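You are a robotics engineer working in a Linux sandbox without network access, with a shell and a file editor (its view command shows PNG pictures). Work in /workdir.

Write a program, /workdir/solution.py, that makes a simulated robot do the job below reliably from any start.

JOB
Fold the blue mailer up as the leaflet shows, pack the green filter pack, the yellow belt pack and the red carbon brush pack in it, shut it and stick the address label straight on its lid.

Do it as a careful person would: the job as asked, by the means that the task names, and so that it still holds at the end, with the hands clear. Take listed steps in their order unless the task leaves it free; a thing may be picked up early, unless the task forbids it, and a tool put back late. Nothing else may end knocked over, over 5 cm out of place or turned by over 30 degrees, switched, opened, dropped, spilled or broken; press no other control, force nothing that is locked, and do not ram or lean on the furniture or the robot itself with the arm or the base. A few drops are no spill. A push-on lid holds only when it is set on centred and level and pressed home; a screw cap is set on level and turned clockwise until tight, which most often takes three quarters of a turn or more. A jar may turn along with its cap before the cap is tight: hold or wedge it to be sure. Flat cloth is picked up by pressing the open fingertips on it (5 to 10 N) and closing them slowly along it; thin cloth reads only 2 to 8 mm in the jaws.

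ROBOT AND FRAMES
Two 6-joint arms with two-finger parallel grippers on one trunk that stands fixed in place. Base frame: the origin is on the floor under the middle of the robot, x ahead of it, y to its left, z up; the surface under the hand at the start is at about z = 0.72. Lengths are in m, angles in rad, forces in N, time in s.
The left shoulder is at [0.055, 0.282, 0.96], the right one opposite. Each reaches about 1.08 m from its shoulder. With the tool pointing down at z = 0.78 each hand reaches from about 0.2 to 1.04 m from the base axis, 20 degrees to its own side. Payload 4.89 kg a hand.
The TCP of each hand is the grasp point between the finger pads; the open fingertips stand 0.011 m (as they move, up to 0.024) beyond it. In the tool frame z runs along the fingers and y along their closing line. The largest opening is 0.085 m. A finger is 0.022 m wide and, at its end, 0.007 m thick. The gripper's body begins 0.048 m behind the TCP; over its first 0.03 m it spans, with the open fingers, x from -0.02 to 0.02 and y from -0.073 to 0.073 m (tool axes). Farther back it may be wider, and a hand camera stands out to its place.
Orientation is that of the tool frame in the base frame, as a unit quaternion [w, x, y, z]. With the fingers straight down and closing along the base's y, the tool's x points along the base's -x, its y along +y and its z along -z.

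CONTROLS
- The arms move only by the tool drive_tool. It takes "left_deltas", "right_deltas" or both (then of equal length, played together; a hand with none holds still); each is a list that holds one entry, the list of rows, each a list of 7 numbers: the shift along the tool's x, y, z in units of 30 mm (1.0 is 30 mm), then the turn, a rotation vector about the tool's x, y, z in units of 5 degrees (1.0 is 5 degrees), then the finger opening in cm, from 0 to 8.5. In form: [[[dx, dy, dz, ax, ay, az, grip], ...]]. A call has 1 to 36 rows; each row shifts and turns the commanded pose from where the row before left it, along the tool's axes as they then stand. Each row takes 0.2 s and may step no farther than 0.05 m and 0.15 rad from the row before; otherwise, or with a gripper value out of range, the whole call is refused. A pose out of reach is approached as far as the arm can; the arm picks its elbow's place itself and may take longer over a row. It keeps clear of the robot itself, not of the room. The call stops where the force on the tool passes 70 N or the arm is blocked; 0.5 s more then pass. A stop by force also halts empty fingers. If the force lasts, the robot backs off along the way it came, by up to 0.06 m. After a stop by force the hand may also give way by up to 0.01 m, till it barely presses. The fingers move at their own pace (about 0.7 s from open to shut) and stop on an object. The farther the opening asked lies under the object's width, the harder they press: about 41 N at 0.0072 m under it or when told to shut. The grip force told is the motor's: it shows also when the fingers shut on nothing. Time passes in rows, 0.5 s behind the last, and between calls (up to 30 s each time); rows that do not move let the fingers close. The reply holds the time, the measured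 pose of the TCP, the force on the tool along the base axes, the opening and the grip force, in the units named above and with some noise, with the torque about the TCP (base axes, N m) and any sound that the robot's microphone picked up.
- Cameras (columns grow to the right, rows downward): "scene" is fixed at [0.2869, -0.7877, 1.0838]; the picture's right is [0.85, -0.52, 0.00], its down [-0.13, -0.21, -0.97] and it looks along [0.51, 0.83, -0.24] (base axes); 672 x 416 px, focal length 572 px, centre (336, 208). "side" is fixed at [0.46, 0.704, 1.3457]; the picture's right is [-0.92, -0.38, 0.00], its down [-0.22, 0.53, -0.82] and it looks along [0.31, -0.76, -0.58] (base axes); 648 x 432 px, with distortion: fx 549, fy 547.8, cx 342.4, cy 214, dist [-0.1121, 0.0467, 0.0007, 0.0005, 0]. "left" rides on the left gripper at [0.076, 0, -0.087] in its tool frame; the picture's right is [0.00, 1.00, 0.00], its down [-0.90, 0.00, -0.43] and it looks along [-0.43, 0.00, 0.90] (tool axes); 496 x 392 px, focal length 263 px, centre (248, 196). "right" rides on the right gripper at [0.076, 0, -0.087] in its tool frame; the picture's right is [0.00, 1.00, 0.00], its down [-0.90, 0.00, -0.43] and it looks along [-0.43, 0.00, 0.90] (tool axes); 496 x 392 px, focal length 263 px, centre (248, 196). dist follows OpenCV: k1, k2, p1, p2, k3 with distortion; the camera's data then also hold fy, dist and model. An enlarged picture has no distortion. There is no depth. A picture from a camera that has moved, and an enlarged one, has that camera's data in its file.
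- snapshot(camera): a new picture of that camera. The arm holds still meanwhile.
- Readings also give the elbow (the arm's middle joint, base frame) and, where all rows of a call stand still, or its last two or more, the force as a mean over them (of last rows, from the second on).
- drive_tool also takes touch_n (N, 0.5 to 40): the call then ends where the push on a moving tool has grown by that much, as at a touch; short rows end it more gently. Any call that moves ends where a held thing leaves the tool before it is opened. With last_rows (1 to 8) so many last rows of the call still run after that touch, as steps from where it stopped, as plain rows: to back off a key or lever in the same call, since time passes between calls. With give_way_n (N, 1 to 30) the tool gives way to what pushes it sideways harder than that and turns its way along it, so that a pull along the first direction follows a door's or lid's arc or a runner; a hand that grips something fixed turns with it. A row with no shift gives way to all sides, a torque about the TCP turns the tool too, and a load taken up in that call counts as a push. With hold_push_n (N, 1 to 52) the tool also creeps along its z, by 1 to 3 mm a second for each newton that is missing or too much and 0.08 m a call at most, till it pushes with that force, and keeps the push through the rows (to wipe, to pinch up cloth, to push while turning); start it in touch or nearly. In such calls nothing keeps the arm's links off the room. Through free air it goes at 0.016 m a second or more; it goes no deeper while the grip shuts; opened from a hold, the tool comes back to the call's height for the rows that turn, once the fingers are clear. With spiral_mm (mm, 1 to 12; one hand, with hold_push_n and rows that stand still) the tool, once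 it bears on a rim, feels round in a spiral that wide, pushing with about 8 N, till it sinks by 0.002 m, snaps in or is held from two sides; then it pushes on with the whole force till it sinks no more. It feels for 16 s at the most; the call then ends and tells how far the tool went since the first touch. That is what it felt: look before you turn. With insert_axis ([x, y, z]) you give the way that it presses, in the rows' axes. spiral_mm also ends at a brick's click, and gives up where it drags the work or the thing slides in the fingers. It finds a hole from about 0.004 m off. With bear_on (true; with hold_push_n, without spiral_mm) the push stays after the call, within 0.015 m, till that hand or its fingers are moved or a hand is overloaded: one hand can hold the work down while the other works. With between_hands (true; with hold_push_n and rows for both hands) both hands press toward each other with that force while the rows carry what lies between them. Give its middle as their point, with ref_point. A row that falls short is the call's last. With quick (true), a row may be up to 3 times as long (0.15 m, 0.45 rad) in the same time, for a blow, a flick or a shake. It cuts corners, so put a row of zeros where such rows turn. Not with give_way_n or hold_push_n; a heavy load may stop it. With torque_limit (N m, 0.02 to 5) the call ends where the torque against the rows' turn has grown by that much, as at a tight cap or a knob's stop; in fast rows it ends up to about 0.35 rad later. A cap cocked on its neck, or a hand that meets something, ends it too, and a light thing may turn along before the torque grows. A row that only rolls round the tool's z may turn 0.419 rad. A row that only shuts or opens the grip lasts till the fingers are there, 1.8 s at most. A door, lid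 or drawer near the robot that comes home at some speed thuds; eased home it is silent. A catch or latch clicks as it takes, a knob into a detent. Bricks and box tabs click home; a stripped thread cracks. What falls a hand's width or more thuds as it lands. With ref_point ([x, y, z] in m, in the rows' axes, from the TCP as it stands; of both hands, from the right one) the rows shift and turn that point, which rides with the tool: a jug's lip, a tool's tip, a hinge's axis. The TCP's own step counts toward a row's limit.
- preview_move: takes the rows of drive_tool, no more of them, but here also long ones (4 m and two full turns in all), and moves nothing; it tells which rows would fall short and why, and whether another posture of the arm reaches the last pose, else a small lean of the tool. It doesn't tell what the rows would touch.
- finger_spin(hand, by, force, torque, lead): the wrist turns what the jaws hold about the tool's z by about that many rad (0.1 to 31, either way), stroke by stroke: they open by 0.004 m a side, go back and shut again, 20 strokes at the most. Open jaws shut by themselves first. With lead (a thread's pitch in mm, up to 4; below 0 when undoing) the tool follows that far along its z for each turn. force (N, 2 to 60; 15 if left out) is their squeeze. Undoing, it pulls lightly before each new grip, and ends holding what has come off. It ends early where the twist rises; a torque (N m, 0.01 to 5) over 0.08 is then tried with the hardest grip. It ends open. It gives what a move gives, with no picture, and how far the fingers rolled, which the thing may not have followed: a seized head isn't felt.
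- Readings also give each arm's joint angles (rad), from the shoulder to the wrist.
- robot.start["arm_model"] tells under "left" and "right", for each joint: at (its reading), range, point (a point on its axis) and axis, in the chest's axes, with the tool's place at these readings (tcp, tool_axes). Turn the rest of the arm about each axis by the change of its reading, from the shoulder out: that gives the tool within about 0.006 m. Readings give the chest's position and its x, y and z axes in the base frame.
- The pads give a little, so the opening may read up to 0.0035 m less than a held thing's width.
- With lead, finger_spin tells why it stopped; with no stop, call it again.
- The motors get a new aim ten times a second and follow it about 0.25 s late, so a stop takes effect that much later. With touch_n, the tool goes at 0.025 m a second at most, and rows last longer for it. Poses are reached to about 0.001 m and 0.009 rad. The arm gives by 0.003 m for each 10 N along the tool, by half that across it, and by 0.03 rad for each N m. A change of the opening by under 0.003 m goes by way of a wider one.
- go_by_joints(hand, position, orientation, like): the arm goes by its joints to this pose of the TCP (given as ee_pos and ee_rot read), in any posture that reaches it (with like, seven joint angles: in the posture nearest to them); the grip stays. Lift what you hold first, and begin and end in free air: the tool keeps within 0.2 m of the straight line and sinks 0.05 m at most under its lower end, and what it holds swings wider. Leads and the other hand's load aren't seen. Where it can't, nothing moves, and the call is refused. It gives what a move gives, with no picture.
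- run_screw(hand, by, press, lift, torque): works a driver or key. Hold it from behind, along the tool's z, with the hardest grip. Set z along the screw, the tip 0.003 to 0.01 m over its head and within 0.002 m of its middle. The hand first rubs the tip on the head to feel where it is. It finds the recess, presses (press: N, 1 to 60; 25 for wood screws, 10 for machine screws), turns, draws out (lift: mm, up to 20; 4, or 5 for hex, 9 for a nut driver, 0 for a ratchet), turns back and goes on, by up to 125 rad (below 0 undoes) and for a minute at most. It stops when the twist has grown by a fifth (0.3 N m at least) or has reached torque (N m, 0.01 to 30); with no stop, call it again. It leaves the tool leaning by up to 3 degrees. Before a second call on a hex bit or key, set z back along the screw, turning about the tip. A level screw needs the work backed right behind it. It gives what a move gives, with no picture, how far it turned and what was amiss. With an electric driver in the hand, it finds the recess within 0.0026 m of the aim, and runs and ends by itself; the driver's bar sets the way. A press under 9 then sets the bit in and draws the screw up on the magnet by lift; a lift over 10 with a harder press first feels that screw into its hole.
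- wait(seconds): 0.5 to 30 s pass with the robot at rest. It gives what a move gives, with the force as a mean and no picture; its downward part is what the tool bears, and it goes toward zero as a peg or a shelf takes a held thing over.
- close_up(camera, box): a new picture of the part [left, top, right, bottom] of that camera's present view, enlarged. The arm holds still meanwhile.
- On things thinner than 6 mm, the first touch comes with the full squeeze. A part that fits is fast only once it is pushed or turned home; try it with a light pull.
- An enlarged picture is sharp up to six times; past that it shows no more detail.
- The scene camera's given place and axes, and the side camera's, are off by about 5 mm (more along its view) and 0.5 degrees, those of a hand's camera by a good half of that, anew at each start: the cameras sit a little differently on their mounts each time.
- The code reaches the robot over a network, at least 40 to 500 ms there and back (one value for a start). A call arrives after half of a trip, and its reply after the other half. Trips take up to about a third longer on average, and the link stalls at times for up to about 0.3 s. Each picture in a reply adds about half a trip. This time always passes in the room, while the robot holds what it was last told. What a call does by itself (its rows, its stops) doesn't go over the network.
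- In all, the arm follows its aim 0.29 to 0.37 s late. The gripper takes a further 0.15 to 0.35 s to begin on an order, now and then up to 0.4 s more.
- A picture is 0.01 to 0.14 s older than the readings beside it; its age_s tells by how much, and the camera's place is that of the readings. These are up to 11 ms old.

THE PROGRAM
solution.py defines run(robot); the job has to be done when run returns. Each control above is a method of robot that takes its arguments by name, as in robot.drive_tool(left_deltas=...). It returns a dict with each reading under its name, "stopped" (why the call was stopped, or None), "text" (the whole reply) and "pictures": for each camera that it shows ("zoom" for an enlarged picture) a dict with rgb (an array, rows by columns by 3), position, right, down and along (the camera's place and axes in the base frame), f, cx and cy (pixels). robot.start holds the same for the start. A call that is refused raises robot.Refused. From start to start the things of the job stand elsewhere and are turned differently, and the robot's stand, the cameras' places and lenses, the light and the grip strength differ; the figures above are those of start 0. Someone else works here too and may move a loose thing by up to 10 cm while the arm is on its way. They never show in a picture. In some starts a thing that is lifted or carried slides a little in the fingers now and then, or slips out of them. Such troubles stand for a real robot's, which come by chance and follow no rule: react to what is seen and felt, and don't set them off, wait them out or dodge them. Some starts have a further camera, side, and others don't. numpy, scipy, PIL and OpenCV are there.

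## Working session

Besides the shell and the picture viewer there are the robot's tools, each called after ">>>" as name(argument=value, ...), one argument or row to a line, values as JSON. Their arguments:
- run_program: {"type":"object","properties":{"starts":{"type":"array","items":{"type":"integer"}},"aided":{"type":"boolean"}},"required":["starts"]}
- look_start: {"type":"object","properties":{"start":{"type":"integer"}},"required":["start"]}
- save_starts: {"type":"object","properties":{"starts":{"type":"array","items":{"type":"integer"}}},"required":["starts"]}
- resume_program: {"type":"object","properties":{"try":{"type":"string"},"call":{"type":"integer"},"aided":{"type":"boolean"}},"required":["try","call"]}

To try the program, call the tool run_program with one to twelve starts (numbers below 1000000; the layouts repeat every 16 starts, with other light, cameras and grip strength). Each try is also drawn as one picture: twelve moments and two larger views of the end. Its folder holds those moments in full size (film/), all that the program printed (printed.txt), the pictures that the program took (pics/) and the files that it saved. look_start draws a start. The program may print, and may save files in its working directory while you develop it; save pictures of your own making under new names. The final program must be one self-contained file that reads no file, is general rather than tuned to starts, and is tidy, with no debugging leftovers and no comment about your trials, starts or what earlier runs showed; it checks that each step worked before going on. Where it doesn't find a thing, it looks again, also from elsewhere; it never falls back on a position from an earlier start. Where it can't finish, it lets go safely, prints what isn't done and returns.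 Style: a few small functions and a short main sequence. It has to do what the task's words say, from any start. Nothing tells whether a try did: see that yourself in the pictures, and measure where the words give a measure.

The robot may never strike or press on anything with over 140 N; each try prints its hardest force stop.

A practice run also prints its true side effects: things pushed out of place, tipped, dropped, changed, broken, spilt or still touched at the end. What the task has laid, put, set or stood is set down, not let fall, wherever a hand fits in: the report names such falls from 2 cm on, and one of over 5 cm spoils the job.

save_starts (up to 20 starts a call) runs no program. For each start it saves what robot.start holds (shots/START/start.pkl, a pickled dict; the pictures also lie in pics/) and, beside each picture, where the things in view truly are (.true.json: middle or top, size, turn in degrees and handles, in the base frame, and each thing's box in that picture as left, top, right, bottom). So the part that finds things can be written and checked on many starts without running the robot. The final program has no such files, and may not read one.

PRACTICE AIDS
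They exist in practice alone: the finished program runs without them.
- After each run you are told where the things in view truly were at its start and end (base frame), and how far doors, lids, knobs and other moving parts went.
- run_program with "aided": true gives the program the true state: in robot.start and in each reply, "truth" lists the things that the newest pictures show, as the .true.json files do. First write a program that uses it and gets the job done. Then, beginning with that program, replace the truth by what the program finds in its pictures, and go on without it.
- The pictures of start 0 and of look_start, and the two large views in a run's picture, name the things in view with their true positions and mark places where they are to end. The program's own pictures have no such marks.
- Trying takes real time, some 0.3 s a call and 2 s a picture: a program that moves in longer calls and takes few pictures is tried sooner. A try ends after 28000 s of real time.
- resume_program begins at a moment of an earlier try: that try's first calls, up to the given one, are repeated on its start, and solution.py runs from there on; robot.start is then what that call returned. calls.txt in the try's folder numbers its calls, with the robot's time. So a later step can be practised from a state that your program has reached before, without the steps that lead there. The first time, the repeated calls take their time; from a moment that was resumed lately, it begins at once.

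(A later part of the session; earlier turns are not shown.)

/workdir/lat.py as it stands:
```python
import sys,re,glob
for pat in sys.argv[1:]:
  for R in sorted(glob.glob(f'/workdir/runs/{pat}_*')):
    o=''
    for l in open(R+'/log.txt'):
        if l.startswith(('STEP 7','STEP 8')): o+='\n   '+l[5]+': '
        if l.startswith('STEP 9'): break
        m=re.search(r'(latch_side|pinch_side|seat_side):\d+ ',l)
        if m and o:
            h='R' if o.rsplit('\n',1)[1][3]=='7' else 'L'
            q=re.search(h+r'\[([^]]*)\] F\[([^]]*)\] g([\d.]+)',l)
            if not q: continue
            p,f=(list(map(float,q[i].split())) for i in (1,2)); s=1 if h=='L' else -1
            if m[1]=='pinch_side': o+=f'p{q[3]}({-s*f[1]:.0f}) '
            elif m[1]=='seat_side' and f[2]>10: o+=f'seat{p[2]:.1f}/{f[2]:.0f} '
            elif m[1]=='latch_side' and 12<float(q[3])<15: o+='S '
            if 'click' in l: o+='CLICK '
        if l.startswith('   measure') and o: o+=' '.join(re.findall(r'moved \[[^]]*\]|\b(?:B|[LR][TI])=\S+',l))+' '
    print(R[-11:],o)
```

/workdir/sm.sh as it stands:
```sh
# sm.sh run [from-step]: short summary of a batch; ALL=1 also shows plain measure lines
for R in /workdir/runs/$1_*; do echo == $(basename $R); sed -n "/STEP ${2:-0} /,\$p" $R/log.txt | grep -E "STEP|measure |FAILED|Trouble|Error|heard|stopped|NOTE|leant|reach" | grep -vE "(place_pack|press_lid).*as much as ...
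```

```bash
cd /workdir; cp main.py good_082.py; W=170 ./sm.sh 082 0 | grep -v "rake:\|^S1  0\." | cut -c1-180; python3 lat.py 082 | cut -c1-150
```

```text
== 082_start64
STEP 17 press the label down (call 372)
== 082_start79
STEP 17 press the label down (call 366)
== 082_start91
S11 #287 t=735 attempt>fold_wing:1178 L[ -4.2 104.6 62.1] F[-0.5 2.8 18.9] g64.2 R[ 82.1 -165.8 135. ] F[ 0.3 0.2 -0.2] g0.3 right OOR: row 7 (row 7: joint 3 at its end (
STEP 17 press the label down (call 350)
== 082_start92
STEP 17 press the label down (call 348)
082_start64 
   7: p12.1(1) p9.5(2) S CLICK seat66.5/25 moved [0.6 0.5] B=86/85 RT=90/93 RI=90/87 
   8: p14.6(4) p9.4(-0) S CLICK seat66.8/26 moved [ 1.2 -0.5] B=92/91 LT=90/93 LI=90/87 
082_start79 
   7: p9.1(6) S CLICK seat67.3/27 moved [1.1 2.1] B=84/84 RT=90/86 RI=90/94 
   8: p9.6(3) S CLICK seat66.9/26 moved [-0.3 -1.5] B=91/-99 LT=90/88 LI=90/91 
082_start91 
   7: p9.3(5) S CLICK seat67.1/27 moved [0.4 1.4] B=85/85 RT=90/89 RI=90/91 
   8: p9.0(4) S CLICK seat66.6/24 moved [-0.3 -0.6] B=91/91 LT=90/93 LI=90/-99 
082_start92 
   7: p9.5(6) S CLICK seat67.0/28 moved [-0.4  0.8] B=85/85 RT=90/88 RI=90/92 
   8: p12.5(-1) p9.4(-2) S CLICK seat66.5/23 moved [-0.8 -0.2] B=91/90 LT=90/91 LI=90/88 
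```

```bash
cd /workdir && ls && cat build.sh && wc -l src/*.py
```

```text
__pycache__
base.py
build.sh
dev.py
devfoot.py
dry.py
ed.py
ev2.py
exp.py
extra.py
geo.py
good_082.py
kin.py
last.sh
lat.py
lay.py
main.py
mont.py
off.py
ortho0.png
paths.py
pics
proto.py
runs
sheet.sh
shots
sm.sh
solution.py
src
start0
steps.py
summ.py
t_ear.py
t_ear2.py
t_house.py
t_lab.py
t_lab2.py
t_meas.py
t_roll.py
t_start.py
t_track.py
t_tuck.py
tables.pkl
tail.sh
top.py
# build.sh [LAST [RESUME]] : dev solution.py; main.py is the tidy program. /workdir/extra.py is appended when there
cd /workdir; cat src/*.py > main.py; (cat main.py devfoot.py; echo "LAST=${1:-None}; RESUME=${2:-None}"; cat extra.py 2>/dev/null) > solution.py; python3 -m py_compile solution.py
  200 src/a_base.py
  239 src/b_vision.py
  104 src/c_motion.py
   91 src/d_survey.py
   71 src/e_slide.py
  272 src/f_fold.py
  183 src/g_pack.py
   95 src/h_shut.py
   78 src/i_label.py
   82 src/z_main.py
 1415 total
```

```bash
cd /workdir && cat src/a_base.py src/b_vision.py
```

```text
"""Fold the blue mailer, pack it, shut it and stick the address label on its lid.

Lengths are in mm, angles in degrees. A pose is that of the fingertips. Unless another frame
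is given it is in the mailer's frame: origin on the table under the middle of its floor,
u toward the lid, v to the left, z up. A side is +1 for left and -1 for right.
"""
import re
from contextlib import suppress
from functools import partial
from typing import NamedTuple

import cv2
import numpy as np
from scipy.ndimage import map_coordinates
from scipy.spatial.transform import Rotation

LEFT, RIGHT = 1, -1
SIDES = (LEFT, RIGHT)
HAND = {LEFT: "left", RIGHT: "right"}
TABLE_HEIGHT = 720.0
ramp = np.interp


class Trouble(Exception):
    """A step has not worked."""


# ---------------------------------------------------------------- geometry

def vec(*values):
    return np.array(values, float)


def sin(angle):
    return np.sin(np.radians(angle))


def cos(angle):
    return np.cos(np.radians(angle))


def rot_u(a):
    return np.array([[1, 0, 0], [0, cos(a), -sin(a)], [0, sin(a), cos(a)]])


def rot_v(a):
    return np.array([[cos(a), 0, sin(a)], [0, 1, 0], [-sin(a), 0, cos(a)]])


def rot_z(a):
    return np.array([[cos(a), -sin(a), 0], [sin(a), cos(a), 0], [0, 0, 1]])


def wrap(angle, period=360):
    return (angle + period / 2) % period - period / 2


def span(start, end, step):
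    return np.linspace(start, end, int(np.ceil(abs(end - start) / step)) + 1)


def lean(u=0, v=0, roll=0):
    """Tool axes: fingers down, rolled about the vertical, the wrist leaning toward +u and +v."""
    return rot_u(-v) @ rot_v(u) @ rot_z(roll) @ np.diag([-1.0, 1.0, -1.0])


def finger_reach(gap):
    """How far the fingertips stand beyond the TCP."""
    return ramp(gap, [0, 20, 40, 60, 85], [23.8, 23.8, 22.4, 19, 10.7])


class Pose(NamedTuple):
    tip: np.ndarray
    axes: np.ndarray
    gap: float = 0
    step: float = 45  # the longest row on the way here

    def by(self, u, v, z):
        return self._replace(tip=self.tip + (u, v, z))

    def back(self, length):
        return self._replace(tip=self.tip - length * self.axes[:, 2])

    def open(self, gap):
        return self._replace(gap=gap)

    def slow(self, step):
        return self._replace(step=step)

    def turned(self, centre, turn):
        return self._replace(tip=centre + turn @ (self.tip - centre), axes=turn @ self.axes)

    def tcp(self):
        return self.back(finger_reach(self.gap)).tip


class Frame(NamedTuple):
    """An upright frame, given in the robot's base frame."""
    x: float
    y: float
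    z: float
    yaw: float

    def world(self, points):
        return np.asarray(points) @ rot_z(self.yaw).T + self[:3]

    def local(self, points):
        return (np.asarray(points) - self[:3]) @ rot_z(self.yaw)

    def shifted(self, u, v, z=0, yaw=0):
        return Frame(*self.world((u, v, z)), self.yaw + yaw)

    def world_pose(self, pose):
        return pose._replace(tip=self.world(pose.tip), axes=rot_z(self.yaw) @ pose.axes)

    def local_pose(self, pose):
        return pose._replace(tip=self.local(pose.tip), axes=rot_z(-self.yaw) @ pose.axes)


BASE = Frame(0, 0, 0, 0)


# ---------------------------------------------------------------- the things of the job

CARD = 3.0
WALL_U, WALL_V, RIM = 53.7, 98.5, 66.7  # creases round the floor, height of the walls
PACKS = {"green": (82, 50, 18), "red": (58, 36, 18), "yellow": (86, 42, 17)}
LABEL, FEEDER, FEEDER_OFFSET = (70, 90), (118, 120, 75), 48


def rectangle(u0, u1, v0, v1):
    return [(u0, v0), (u1, v0), (u1, v1), (u0, v1)]


def anticlockwise(outline):
    points = np.array(outline, np.float32)
    points = points if cv2.contourArea(points, oriented=True) > 0 else points[::-1]
    return np.c_[points, np.zeros(len(points))]


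def cut_blank():
    """Each panel of the flat blank: its parent, its crease (0: at u, 1: at v), its outline."""
    ear = np.array([(57.3, 95.7), (57.3, 141), (61, 144.7), (99, 144.7), (113.5, 120), (114.7, 95.7)])
    wing = np.array([(120, 87.5), (126, 105), (137, 120), (163, 142.5), (194.5, 142.5), (214, 87.5)])
    tuck = [(221.5, -83), (261, -83), (274, -78), (279, -65), (279, 65), (274, 78), (261, 83), (221.5, 83)]
    panels = {"floor": (None, 0, 0, rectangle(-WALL_U, WALL_U, -WALL_V, WALL_V)),
              "front": ("floor", 0, -WALL_U, rectangle(-116.7, -WALL_U, -95.7, 95.7)),
              "back": ("floor", 0, WALL_U, rectangle(WALL_U, 117.5, -95.7, 95.7)),
              "lid": ("back", 0, 117.5, rectangle(117.5, 221.5, -87.5, 87.5)),
              "tuck": ("lid", 0, 221.5, tuck)}
    for s, name in HAND.items():
        panels[name + " front ear"] = ("front", 1, s * 95.7, ear * (-1, s))
        panels[name + " back ear"] = ("back", 1, s * 95.7, ear * (1, s))
        panels[name + " wing"] = ("lid", 1, s * 87.5, wing * (1, s))
        panels[name + " outer"] = ("floor", 1, s * WALL_V, rectangle(-55.3, 55.3, s * WALL_V, s * 162.2))
        panels[name + " top"] = (name + " outer", 1, s * 162.2, rectangle(-51, 51, s * 162.2, s * 168.8))
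        panels[name + " inner"] = (name + " top", 1, s * 168.8, rectangle(-48.3, 48.3, s * 168.8, s * 230.5))
    return {name: (*panel[:3], anticlockwise(panel[3])) for name, panel in panels.items()}


PANELS = cut_blank()


def folded(angles):
    """Turn and shift that bring each panel's middle plane from the flat blank to its place."""
    places = {None: (np.eye(3), vec(0, 0, CARD / 2))}
    for name, (parent, axis, at, _) in PANELS.items():
        angle = angles.get(name, 0) * np.sign(at)
        turn, pivot = rot_u(angle) if axis else rot_v(-angle), np.eye(3)[axis] * at
        outer, shift = places[parent]
        places[name] = outer @ turn, outer @ (pivot - turn @ pivot) + shift
    return places


def mailer_faces(angles):
    places, half = folded(angles), vec(0, 0, CARD / 2)
    return [face @ places[name][0].T + places[name][1] for name, (*_, outline) in PANELS.items()
            for face in (outline + half, outline[::-1] - half)]


def flat_face(length, width):
    return anticlockwise(rectangle(-length / 2, length / 2, -width / 2, width / 2))


def block_faces(length, width, height):
    foot = flat_face(length, width)
    top = foot + (0, 0, height)
    return [top] + [np.array([foot[i - 1], foot[i], top[i], top[i - 1]]) for i in range(4)]


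def gripper_parts(gap):
    """Corners of convex pieces that enclose the two fingers and the body, from the fingertips."""
    def piece(sections):
        return np.array([(x, y, -h) for xs, ys, h in sections for x in xs for y in ys])
    inner, pad, link = gap / 2 - 1, (-12, 12), (-21, 21)
    parts = [piece([(pad, (inner, inner + 10), -2), (pad, (inner, inner + 18), 8), (pad, (inner, inner + 20), 42)]),
             piece([(link, (inner - 3, 36 + 0.42 * gap), 36), (link, (0, 66 + 0.13 * gap), 66), (link, (0, 70), 108)])]
    return parts + [part * (1, -1, 1) for part in parts] + [piece([((-56, 101), (-45, 45), h) for h in (88, 320)])]


# ---------------------------------------------------------------- vision

WHITES = {"white": (0.2, 0.65), "bright white": (0.28, 0.85), "brightest white": (0.2, 1.0), "dull white": (0.28, 0.45)}
COLOURS = {  # hue, how far off it may be, least and most saturation, least value as a share of the picture's highlights
    "blue": (218, 22, 0.3, 1, 0.1), "green": (135, 45, 0.22, 1, 0.12), "red": (0, 15, 0.4, 1, 0.15),
    "yellow": (49, 12, 0.6, 1, 0.18), **{name: (0, 180, 0, *limits) for name, limits in WHITES.items()}}
MOUNT_SPREAD = vec(3, 3, 3, 0.3, 0.3, 0.3)
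COARSE = 6


def contours(mask):
    return cv2.findContours(mask, cv2.RETR_EXTERNAL, cv2.CHAIN_APPROX_SIMPLE)[0]


def closed(mask):
    return cv2.morphologyEx(mask.astype(np.uint8), cv2.MORPH_CLOSE, cv2.getStructuringElement(cv2.MORPH_ELLIPSE, (9, 9)))


def with_glare(mask, glare):
    """Convex patches of the mask, each joined by the glare that borders on it."""
    joined = closed(mask | (glare & (cv2.distanceTransform(1 - mask, cv2.DIST_L2, 3) < 120)))
    count, labels = cv2.connectedComponents(joined)
    coloured = np.bincount(labels[mask > 0], minlength=count) > 100 + 0.1 * np.bincount(labels.ravel())
    filled = np.zeros_like(mask)
    for contour in contours(coloured[labels].astype(np.uint8)):
        cv2.fillConvexPoly(filled, cv2.convexHull(contour), 1)
    return filled


class View:
    """A hand camera's picture at twice its size, with what the grippers hide marked off."""

    def __init__(self, picture, side, mount, hands):
        self.side, self.mount = side, mount
        self.place = 1000 * np.array(picture["position"], float)
        self.axes = np.array([picture[key] for key in ("right", "down", "along")], float)
        self.focal, self.centre = 2 * picture["f"], 2 * vec(picture["cx"], picture["cy"]) - 0.5
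        smooth = cv2.GaussianBlur(picture["rgb"].astype(np.float32) / 255, (0, 0), 0.6)
        self.rgb = cv2.resize(smooth, None, fx=2, fy=2)
        self.hsv = cv2.cvtColor(self.rgb, cv2.COLOR_RGB2HSV)
        self.seen = np.ones(self.rgb.shape[:2], np.uint8)
        for owner, pose in hands.items():
            for part in gripper_parts(pose.gap)[:4 if owner == side else None]:
                corners = self.project(pose.tip + part @ pose.axes.T).clip(-9999, 9999).astype(np.int32)
                cv2.fillConvexPoly(self.seen, cv2.convexHull(corners), 0)
        self.seen = cv2.erode(self.seen, np.ones((13, 13), np.uint8), borderValue=0)
        self.maps = {}

    def camera(self, mount=None):
        """Place and axes, put right for the way the camera sits on its mount."""
        mount = self.mount if mount is None else mount
        return self.place + mount[:3] @ self.axes, Rotation.from_rotvec(np.radians(mount[3:])).as_matrix() @ self.axes

    def project(self, points, mount=None):
        place, axes = self.camera(mount)
        local = (points - place) @ axes.T
        return self.centre + self.focal * local[:, :2] / np.maximum(local[:, 2:], 10)

    def on_level(self, pixels, z):
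        place, axes = self.camera()
        rays = np.c_[(pixels - self.centre) / self.focal, np.ones(len(pixels))] @ axes
        return place + rays * (z - place[2]) / np.minimum(rays[:, 2:], -0.05)

    def mask(self, colour):
        """Where the colour is, the distance to its border, and a coarse vote for or against it."""
        if colour not in self.maps:
            hue, slack, pale, strong, dark = COLOURS[colour]
            h, s, v = cv2.split(self.hsv)
            mask = closed((abs(wrap(h - hue)) <= slack) & (s >= pale) & (s <= strong) & (v >= dark * np.percentile(v[::8, ::8], 93)))
            if colour in PACKS:
                mask = with_glare(mask, (v > 0.85) & ((s < 0.15) | (abs(wrap(h - hue - 5)) <= 0.7 * slack)))
            elif colour in WHITES:
                cv2.drawContours(mask, contours(mask), -1, 1, -1)
            border = cv2.distanceTransform(1 - mask, cv2.DIST_L2, 5) - cv2.distanceTransform(mask, cv2.DIST_L2, 5)
            vote = cv2.blur((2.0 * mask - 1) * self.seen, (COARSE, COARSE))[::COARSE, ::COARSE]
            self.maps[colour] = mask, cv2.GaussianBlur(border.clip(-999, 999), (0, 0), 1), vote
        return self.maps[colour]

    def patches(self, colour, z):
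        """Middle, area and direction of each patch of the colour, taken to lie at the height z."""
        for contour in contours(self.mask(colour)[0] * self.seen):
            if cv2.contourArea(contour) > 150:
                outline = self.on_level(contour[:, 0], z)[:, :2].astype(np.float32)
                middle, _, angle = cv2.minAreaRect(outline)
                yield middle, cv2.contourArea(outline), angle

    def draw(self, faces, shrink=1):
        """Silhouette of the faces, their corners in the picture, and which of them look this way."""
        corners = np.split(self.project(np.vstack(faces)), np.cumsum([len(face) for face in faces])[:-1])
        facing = [cv2.contourArea(polygon.astype(np.float32), oriented=True) < 0 for polygon in corners]
        canvas = np.zeros_like(self.seen[::shrink, ::shrink])
        for polygon, shown in zip(corners, facing):
            if shown:
                cv2.fillPoly(canvas, [(polygon * 16 / shrink).astype(np.int32)], 1, shift=4)
        return canvas, corners, facing

    def outline(self, faces):
        """Weights that turn the faces' corners into points along the seen part of the silhouette."""
        canvas, corners, facing = self.draw(faces)
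        first, weights = 0, []
        for polygon, shown in zip(corners, facing):
            for i in range(len(polygon) * shown):
                edge = polygon[i] - polygon[i - 1]
                length = np.hypot(*edge)
                share = (np.arange(4, min(length, 2000) - 3, 8) / max(length, 1))[:, None]
                points = polygon[i - 1] + share * edge
                beyond = sum(sample(canvas, points + vec(-edge[1], edge[0]) / max(length, 1) * out) for out in (3, 7, 11))
                share = share[(beyond == 0) & (sample(self.seen, points) > 0)]
                rows = np.zeros((len(share), sum(map(len, faces))))
                rows[:, [first + i, first + (i - 1) % len(polygon)]] = np.hstack([share, 1 - share])
                weights.append(rows)
            first += len(polygon)
        return np.vstack(weights + [np.zeros((0, first))])


def sample(image, pixels, order=0, beyond="constant"):
    return map_coordinates(image, pixels.T[::-1], order=order, mode=beyond)


def placed(faces):
    """A shape whose four parameters are the frame that these faces stand in."""
    return lambda x: [Frame(*x).world(face) for face in faces]


def cover(views, colour, faces):
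    """Coarse pixels of the silhouette that have the colour, less those that do not."""
    return sum((view.draw(faces, COARSE)[0] * view.mask(colour)[2]).sum() for view in views)


def climb(views, colour, shape, x, steps):
    """Step the parameters, ever more finely, while that covers the colour better."""
    x = np.array(x, float)
    best = cover(views, colour, shape(x))
    for scale in (4, 2, 1):
        moves = [sign * scale * row for row in np.diag(steps) if row.any() for sign in (1, -1)]
        for _ in range(15):
            score, k = max((cover(views, colour, shape(x + move)), k) for k, move in enumerate(moves))
            if score <= best:
                break
            best, x = score, x + moves[k]
    return best, x


def refine(views, colour, shape, x, spread, calibrate=False):
    """Fit the shape's silhouette to the colour's border; also gives the share of it that matches.

    The spread tells how far each parameter may be off. With calibrate the mounts are fitted too.
    """
    n, mounts = len(x), {view.side: view.mount for view in views} if calibrate else {}
    guess = np.concatenate([x, [0], *mounts.values()])
    spread = np.concatenate([spread, [2], *[MOUNT_SPREAD] * len(mounts)])
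    x = guess.astype(float)

    def misses(x):
        corners, trial = np.vstack(shape(x[:n])), dict(zip(mounts, x[n + 1:].reshape(-1, 6)))
        return np.concatenate([sample(view.mask(colour)[1], view.project(rim @ corners, trial.get(view.side)), 1, "nearest")
                               for view, rim in zip(views, rims)]) - x[n]

    for tolerance in (10, 5, 2.5, 1.5):
        rims = [view.outline(shape(x[:n])) for view in views]
        for _ in range(3):
            miss = misses(x)
            slopes = np.stack([(misses(x + 0.05 * row) - miss) / 0.05 for row in np.diag(spread)], 1)
            weighted = slopes.T / (1 + (miss / tolerance) ** 2) ** 2 / 9
            x -= spread * np.linalg.solve(weighted @ slopes + np.eye(len(x)), weighted @ miss + (x - guess) / spread)
    for mount, fitted in zip(mounts.values(), x[n + 1:].reshape(-1, 6)):
        mount[:] = fitted
    return x[:n], np.count_nonzero(abs(misses(x)) < 3) / max(len(miss), 12)


def find(views, colour, faces, z, areas, turns, allowed=lambda frame: True):
    """Frames, the best first, in which the faces explain a patch of the colour."""
    shape, top, found = placed(faces), z + np.vstack(faces)[:, 2].max(), []
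    for view in views:
        for middle, area, angle in view.patches(colour, top):
            if areas[0] < area < areas[1] and allowed(Frame(*middle, z, angle)):
                step = np.sqrt(areas[1]) / 60
                fits = [climb(views, colour, shape, (*middle, z, angle + turn), (step, step, 0, 2)) for turn in turns]
                found.append(max(fits, key=lambda fit: fit[0]))
    for _, x in sorted(found, key=lambda fit: -fit[0]):
        x, match = refine(views, colour, shape, x, (10, 10, 0.5, 10))
        if match > 0.55 and allowed(Frame(*x)):
            yield Frame(*x[:3], wrap(x[3]))


def find_blank(views):
    return next(find(views, "blue", mailer_faces({}), TABLE_HEIGHT, (15000, 150000), range(0, 360, 45)), None)


def find_pack(views, colour, z, allowed):
    length, width, height = PACKS[colour]
    areas = (0.3 * length * width, 2.5 * length * width)
    return next(find(views, colour, block_faces(length, width, height), z, areas, (0, 90), allowed), None)


def shades(views, frame, us, vs):
    """How bright the seen part of a rectangle is, point by point."""
    points = frame.world([(u, v, 0) for u in span(*us, 6) for v in span(*vs, 6)])
    return np.concatenate([sample(view.hsv[..., 2], pixels)[sample(view.seen, pixels) > 0]
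                           for view in views for pixels in [view.project(points)]])


def white_sheets(views, z, allowed):
    """Frames of white sheets of the label's size; a pale background takes a higher threshold."""
    area = LABEL[0] * LABEL[1]
    for white in WHITES:
        yield from find(views, white, [flat_face(*LABEL)], z, (0.4 * area, 1.6 * area), (0, 90), allowed)


def find_label(views, z, allowed):
    """The label's frame on its feeder, u from the free edge toward the dark feeder."""
    for sheet in white_sheets(views, z, allowed):
        label = sheet._replace(yaw=wrap(sheet.yaw, 180))
        paper, beyond = shades(views, label, (-30, 30), (-40, 40)), shades(views, label, (44, 90), (-45, 45))
        if len(paper) > 60 and np.count_nonzero(beyond < 0.5 * np.percentile(paper, 70)) > 0.7 * len(beyond) + 8:
            return label
    return None


def find_table_edge(views, box):
    """A frame on the table's edge before the blank, u pointing onto the table."""
    warmth = [np.maximum(view.rgb[..., 0] - view.rgb[..., 2], 0) for view in views]
    depths = span(-280, -40, 2)
    grid = np.array([(u, v, 0) for u in depths for v in span(-400, 400, 10)])

    def drop(turn):
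        total = 0
        for view, warm in zip(views, warmth):
            pixels = view.project(box.shifted(0, 0, 0, turn).world(grid))
            wood, seen = (sample(image, pixels).reshape(len(depths), -1) for image in (warm, view.seen))
            total = total + ((wood[2:] - wood[:-2]) * seen[2:] * seen[:-2]).sum(1)
        return total.max(), depths[total.argmax() + 1], turn

    strength, depth, turn = max(map(drop, span(-48, 48, 0.5)))
    if strength < 3:
        raise Trouble("the table's edge was not found")
    return box.shifted(0, 0, 0, turn).shifted(depth, 0)
```

```bash
cd /workdir && cat src/c_motion.py src/d_survey.py src/e_slide.py
```

```text
# ---------------------------------------------------------------- motion

ROW_TURN = 0.14
SHOULDER, ARM_REACH, WRIST = vec(60, 420, 960), 905, 266  # the left arm's; the wrist lies behind the fingertips


def overreach(side, wrist):
    return np.linalg.norm(wrist - SHOULDER * (1, side, 1)) - ARM_REACH


def stepped(start, path):
    """The path cut into poses that lie one row apart."""
    poses = []
    for end in path:
        turn = Rotation.from_matrix(start.axes.T @ end.axes).as_rotvec()
        shift = end.tcp() - start.tcp()
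        count = int(max(1, np.ceil(np.linalg.norm(shift) / end.step), np.ceil(np.linalg.norm(turn) / ROW_TURN)))
        for share in np.arange(1, count + 1) / count:
            axes = start.axes @ Rotation.from_rotvec(turn * share).as_matrix()
            poses.append(end._replace(tip=start.tcp() + shift * share + axes[:, 2] * finger_reach(end.gap), axes=axes))
        start = end
    return poses


def rows_for(start, poses):
    rows = []
    for a, b in zip([start] + poses, poses):
        turn = Rotation.from_matrix(a.axes.T @ b.axes).as_rotvec(degrees=True)
        rows.append([float(x) for x in (*a.axes.T @ (b.tcp() - a.tcp()) / 30, *turn / 5, b.gap / 10)])
    return rows


class Cell:
    """The robot, and what is known about the things before it."""

    def __init__(self, robot):
        self.robot, self.reading, self.laden, self.clicks = robot, robot.start, False, 0
        self.aim = {side: self.hand(side) for side in SIDES}
        self.mounts = {side: np.zeros(6) for side in SIDES}
        self.box = self.table = self.workplace = self.label = None
        self.angles, self.packs, self.packed = {}, {}, set()

    def gap(self, side):
        return float(np.clip(1000 * self.reading[HAND[side] + "_finger_gap"], 0, 85))

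    def force(self, side):
        return np.array(self.reading[HAND[side] + "_ft_force"], float)

    def hand(self, side, gap=None):
        """The measured pose in the base frame."""
        gap = self.gap(side) if gap is None else gap
        axes = Rotation.from_quat(np.roll(self.reading[HAND[side] + "_ee_rot"], -1)).as_matrix()
        return Pose(1000 * np.array(self.reading[HAND[side] + "_ee_pos"]) + axes[:, 2] * finger_reach(gap), axes, gap)

    def where(self, side, frame=None):
        return (frame or self.box).local_pose(self.aim[side]).slow(45)

    def settle(self, *sides):
        """Take the measured pose as the commanded one: after a stop, or in free air."""
        for side in sides:
            self.aim[side] = self.hand(side, self.aim[side].gap)

    def move(self, side, *path, **options):
        return self.move_both({side: path}, **options)

    def move_both(self, paths, frame=None, rest=0, **options):
        """Follow the paths together and rest for some rows; False if a touch has ended it."""
        paths = {side: [(frame or self.box).world_pose(pose) for pose in path] for side, path in paths.items()}
        for _ in range(12):
            paths = {side: stepped(self.aim[side], path) for side, path in paths.items()}
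            count, rest = max(map(len, paths.values())) + rest, 0
            paths = {side: path + path[-1:] * (count - len(path)) for side, path in paths.items()}
            rows = {HAND[side] + "_deltas": [rows_for(self.aim[side], path[:36])] for side, path in paths.items()}
            self.reading = self.robot.drive_tool(**rows, **options)
            self.clicks += len(re.findall(r"heard:.*click", self.reading["text"]))
            stop = self.reading["stopped"] or "".join(re.findall(r"out of reach.*", self.reading["text"]))
            row = re.search(r"row (\d+)", stop)
            done = int(row[1]) if row else min(count, 36)
            self.aim.update({side: path[done - 1] for side, path in paths.items()})
            if stop:
                self.settle(*paths)
                if "as much as was asked" in stop:
                    return False
                if "left the tool" in stop:
                    done -= 1
                elif "out of reach" not in stop or "would meet" in stop:
                    self.settle(*SIDES)
                    raise Trouble(stop)
            if done == count:
                return True
            paths = {side: path[done:] for side, path in paths.items()}
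        raise Trouble("a move was stopped again and again")

    def views(self, *sides, pictures=None):
        hands = {side: self.hand(side) for side in SIDES}
        return [View((pictures or self.robot.snapshot(camera=HAND[side])["pictures"])[HAND[side]], side, self.mounts[side], hands)
                for side in sides]

    def look_from(self, poses, frame=None):
        self.move_both({side: [pose] for side, pose in poses.items()}, frame, rest=1)
        self.settle(*poses)
        return self.views(*poses)


# ---------------------------------------------------------------- looking round

def lookout(side, which=0):
    """Places over the table from which a hand's camera sees the mailer and its own side."""
    tip, axes = [((-40, 185, 255), (0, 12, 0)), ((20, 170, 250), (0, 8, -90)), ((70, 260, 270), (-25, 0, 0)),
                 ((-70, 330, 300), (-10, -10, 0))][which]
    return Pose(vec(*tip) * (1, side, 1), lean(axes[0], side * axes[1], side * axes[2]), 85)


def look_round(cell, which, frame):
    return cell.look_from({side: lookout(side, which) for side in SIDES}, frame)


def on_table(cell):
    def allowed(frame):
        u, v, _ = cell.table.local(frame[:3])
        return -10 < u < 520 and abs(v) < 540
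    return allowed


def near(place, distance):
    return lambda frame: np.hypot(*place.local(frame[:3])[:2]) < distance


def locate_blank(cell, views):
    ahead = Frame((cell.aim[LEFT].tip[0] + cell.aim[RIGHT].tip[0]) / 2, 0, TABLE_HEIGHT, 0)
    for which in (0, 2, 3, None):
        cell.box = find_blank(views)
        if cell.box:
            return
        if which is not None:
            views = look_round(cell, which, ahead)
    raise Trouble("the mailer was not found")


def calibrate(cell, views, height_spread):
    """Fit the flat blank's place together with the way the hand cameras sit on their mounts."""
    x, match = refine(views, "blue", placed(mailer_faces({})), cell.box, (10, 10, height_spread, 5), calibrate=True)
    if match < 0.7:
        raise Trouble("the mailer does not lie as it was first seen")
    cell.box = Frame(*x)


def survey(cell):
    """Find the blank, the table's edge and the loose things."""
    locate_blank(cell, cell.views(*SIDES, pictures=cell.robot.start["pictures"]))
    first = look_round(cell, 0, cell.box._replace(yaw=np.clip(cell.box.yaw, -15, 15)))
    square = cell.box._replace(yaw=find_table_edge(first, cell.box).yaw)
    views = first + look_round(cell, 1, square) + look_round(cell, 2, square)
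    calibrate(cell, views, 1)
    cell.table = find_table_edge(first, cell.box)
    for _ in range(2):
        cell.label = cell.label or find_label(views, cell.box.z + FEEDER[2], on_table(cell))
        cell.packs = {colour: cell.packs.get(colour) or find_pack(views, colour, cell.box.z, on_table(cell)) for colour in PACKS}
        if cell.label and all(cell.packs.values()):
            return
        views = look_round(cell, 3, square)
    raise Trouble("the label or a pack was not found")


def fit_mailer(views, box, angles, changed):
    """The mailer's frame, its creases, and the match. The changed creases are tried at all angles."""
    names = list(angles)

    def shape(x):
        return placed(mailer_faces(dict(zip(names, x[4:]))))(x[:4])

    x = vec(*box, *angles.values())
    for _ in range(2):
        for name in changed:
            k, expected = 4 + names.index(name), angles[name]
            trials = [np.r_[x[:k], angle, x[k + 1:]] for angle in (expected, *range(-20, expected, 10))]
            x = max(trials, key=lambda trial: cover(views, "blue", shape(trial)) - 0.3 * min(abs(trial[k] - expected), 40))
        _, x = climb(views, "blue", shape, x, (2, 2, 0, 1, *[name == "back" for name in names]))
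    x, match = refine(views, "blue", shape, x, (10, 10, 0.1, 5, *[5] * len(names)))
    return Frame(*x[:4]), dict(zip(names, np.minimum(x[4:], 92))), match


def measure(cell, expected=()):
    """Bring the hands up and see how the mailer lies and how far its creases are folded."""
    for _ in range(3):
        before, views = cell.box, look_round(cell, 0, cell.box) + look_round(cell, 1, cell.box)
        cell.move_both({side: [lookout(side)] for side in SIDES})
        fit = partial(fit_mailer, views, angles={**cell.angles, **dict(expected)}, changed=expected)
        box, _, match = first = fit(before)
        box, angles, match = max([first] + [fit(box.shifted(u, 0)) for u in (-8, 8) if match < 0.8], key=lambda found: found[2])
        cell.box = box if match > 0.3 else before
        if match > 0.6 and near(before, 30)(box):
            cell.angles = angles
            return
    raise Trouble("the mailer does not look as it should")


# ---------------------------------------------------------------- sliding the blank to the table's edge

EDGE_U = -87  # where the table's edge is to lie, so that a finger gets under the front wall
BLANK = [(-117, 221, 145), (-56, 56, 234), (221, 279, 83)]  # rectangles: u from, u to, half width
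ELBOWROOM = [(-130, 130, 285)]
STRETCHES = [(LEFT, (185, 262, 190)), (LEFT, (90, 105, 505)), (RIGHT, (90, -105, 505)),
             (LEFT, (110, 390, 200)), (RIGHT, (110, -390, 200))]  # the wrists' farthest places while folding


def clearance(frame, rectangles, points):
    u, v, _ = frame.local(points).T
    return min(np.max([u0 - u, u - u1, abs(v) - half], 0).min(initial=999) for u0, u1, half in rectangles)


def between(start, end, share):
    return Frame(*(start + share * vec(end.x - start.x, end.y - start.y, 0, wrap(end.yaw - start.yaw))))


def glide(start, end, step):
    """Frames on the way from one to the other; the blank's sides move by about a step between them."""
    length = np.hypot(end.x - start.x, end.y - start.y) + 2.4 * abs(wrap(end.yaw - start.yaw))
    return [between(start, end, share) for share in span(0, 1, step / max(length, step))[1:]]


def choose_workplace(cell):
    """The place on the table's edge that is clearest of the feeder and the packs, and easy to reach."""
    feeder = cell.label.world([(u, v, 0) for u in span(-35, 107, 15) for v in span(-60, 60, 15)])
    packs = np.vstack([np.zeros((0, 3))] + [pack.world(flat_face(*PACKS[colour][:2]))
                                           for colour, pack in cell.packs.items() if pack])

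    def cost(place):
        way = glide(cell.box, place, 20)
        stretch = max(overreach(side, place.world(wrist)) for side, wrist in STRETCHES)
        lacks = (15 - min(clearance(frame, BLANK, feeder) for frame in way), 10 - clearance(place, ELBOWROOM, feeder),
                 10 - min(clearance(frame, BLANK, packs) for frame in way), 25 - clearance(place, BLANK, packs), stretch)
        return np.maximum(lacks, 0) @ (10, 10, 1, 1, 2) + 0.2 * stretch + abs(place.yaw - cell.table.yaw)

    return min((cell.table.shifted(-EDGE_U, v, 0, turn) for v in span(-180, 180, 10) for turn in (-5, 0, 5)), key=cost)


def drag(cell, goal):
    """Press a fingertip of each hand on the blank and carry it along."""
    tips = {side: Pose(vec(0, side * 135, CARD), lean(-8, side * 8)) for side in SIDES}
    views = cell.look_from({side: tip.by(0, 0, 50) for side, tip in tips.items()})
    if refine(views, "blue", placed(mailer_faces({})), cell.box, (3, 3, 0.5, 1))[1] < 0.35:
        raise Trouble("the blank has been moved")
    cell.move_both({side: [tip.by(0, 0, 4).slow(15)] for side, tip in tips.items()})
    cell.move_both({side: [tip.by(0, 0, 4)] for side, tip in tips.items()}, rest=5, hold_push_n=10)
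    cell.settle(*SIDES)
    table = np.mean([cell.aim[side].tip[2] for side in SIDES]) - CARD - 1.5
    held = {side: cell.where(side) for side in SIDES}
    way = glide(cell.box, goal, 7)
    cell.move_both({side: [frame.world_pose(pose) for frame in way] for side, pose in held.items()},
                   BASE, rest=1, hold_push_n=10)
    cell.settle(*SIDES)
    cell.box = goal._replace(z=table)
    cell.move_both({side: [cell.where(side).by(0, 0, 40)] for side in SIDES})


def slide_to_edge(cell):
    goal = cell.workplace = choose_workplace(cell)
    for excess in (0, 0.6, 0.6, 0.6, 0.3, 0.3):  # the card lags behind the fingers
        drag(cell, between(cell.box, goal, 1 + excess))
        measure(cell)
        u, v, _ = goal.local(cell.box[:3])
        if abs(u) < 6 and abs(v) < 15 and abs(wrap(cell.box.yaw - goal.yaw)) < 3:
            calibrate(cell, look_round(cell, 0, cell.box) + look_round(cell, 1, cell.box), 0.1)
            return
    raise Trouble("the blank did not slide to the table's edge")
```

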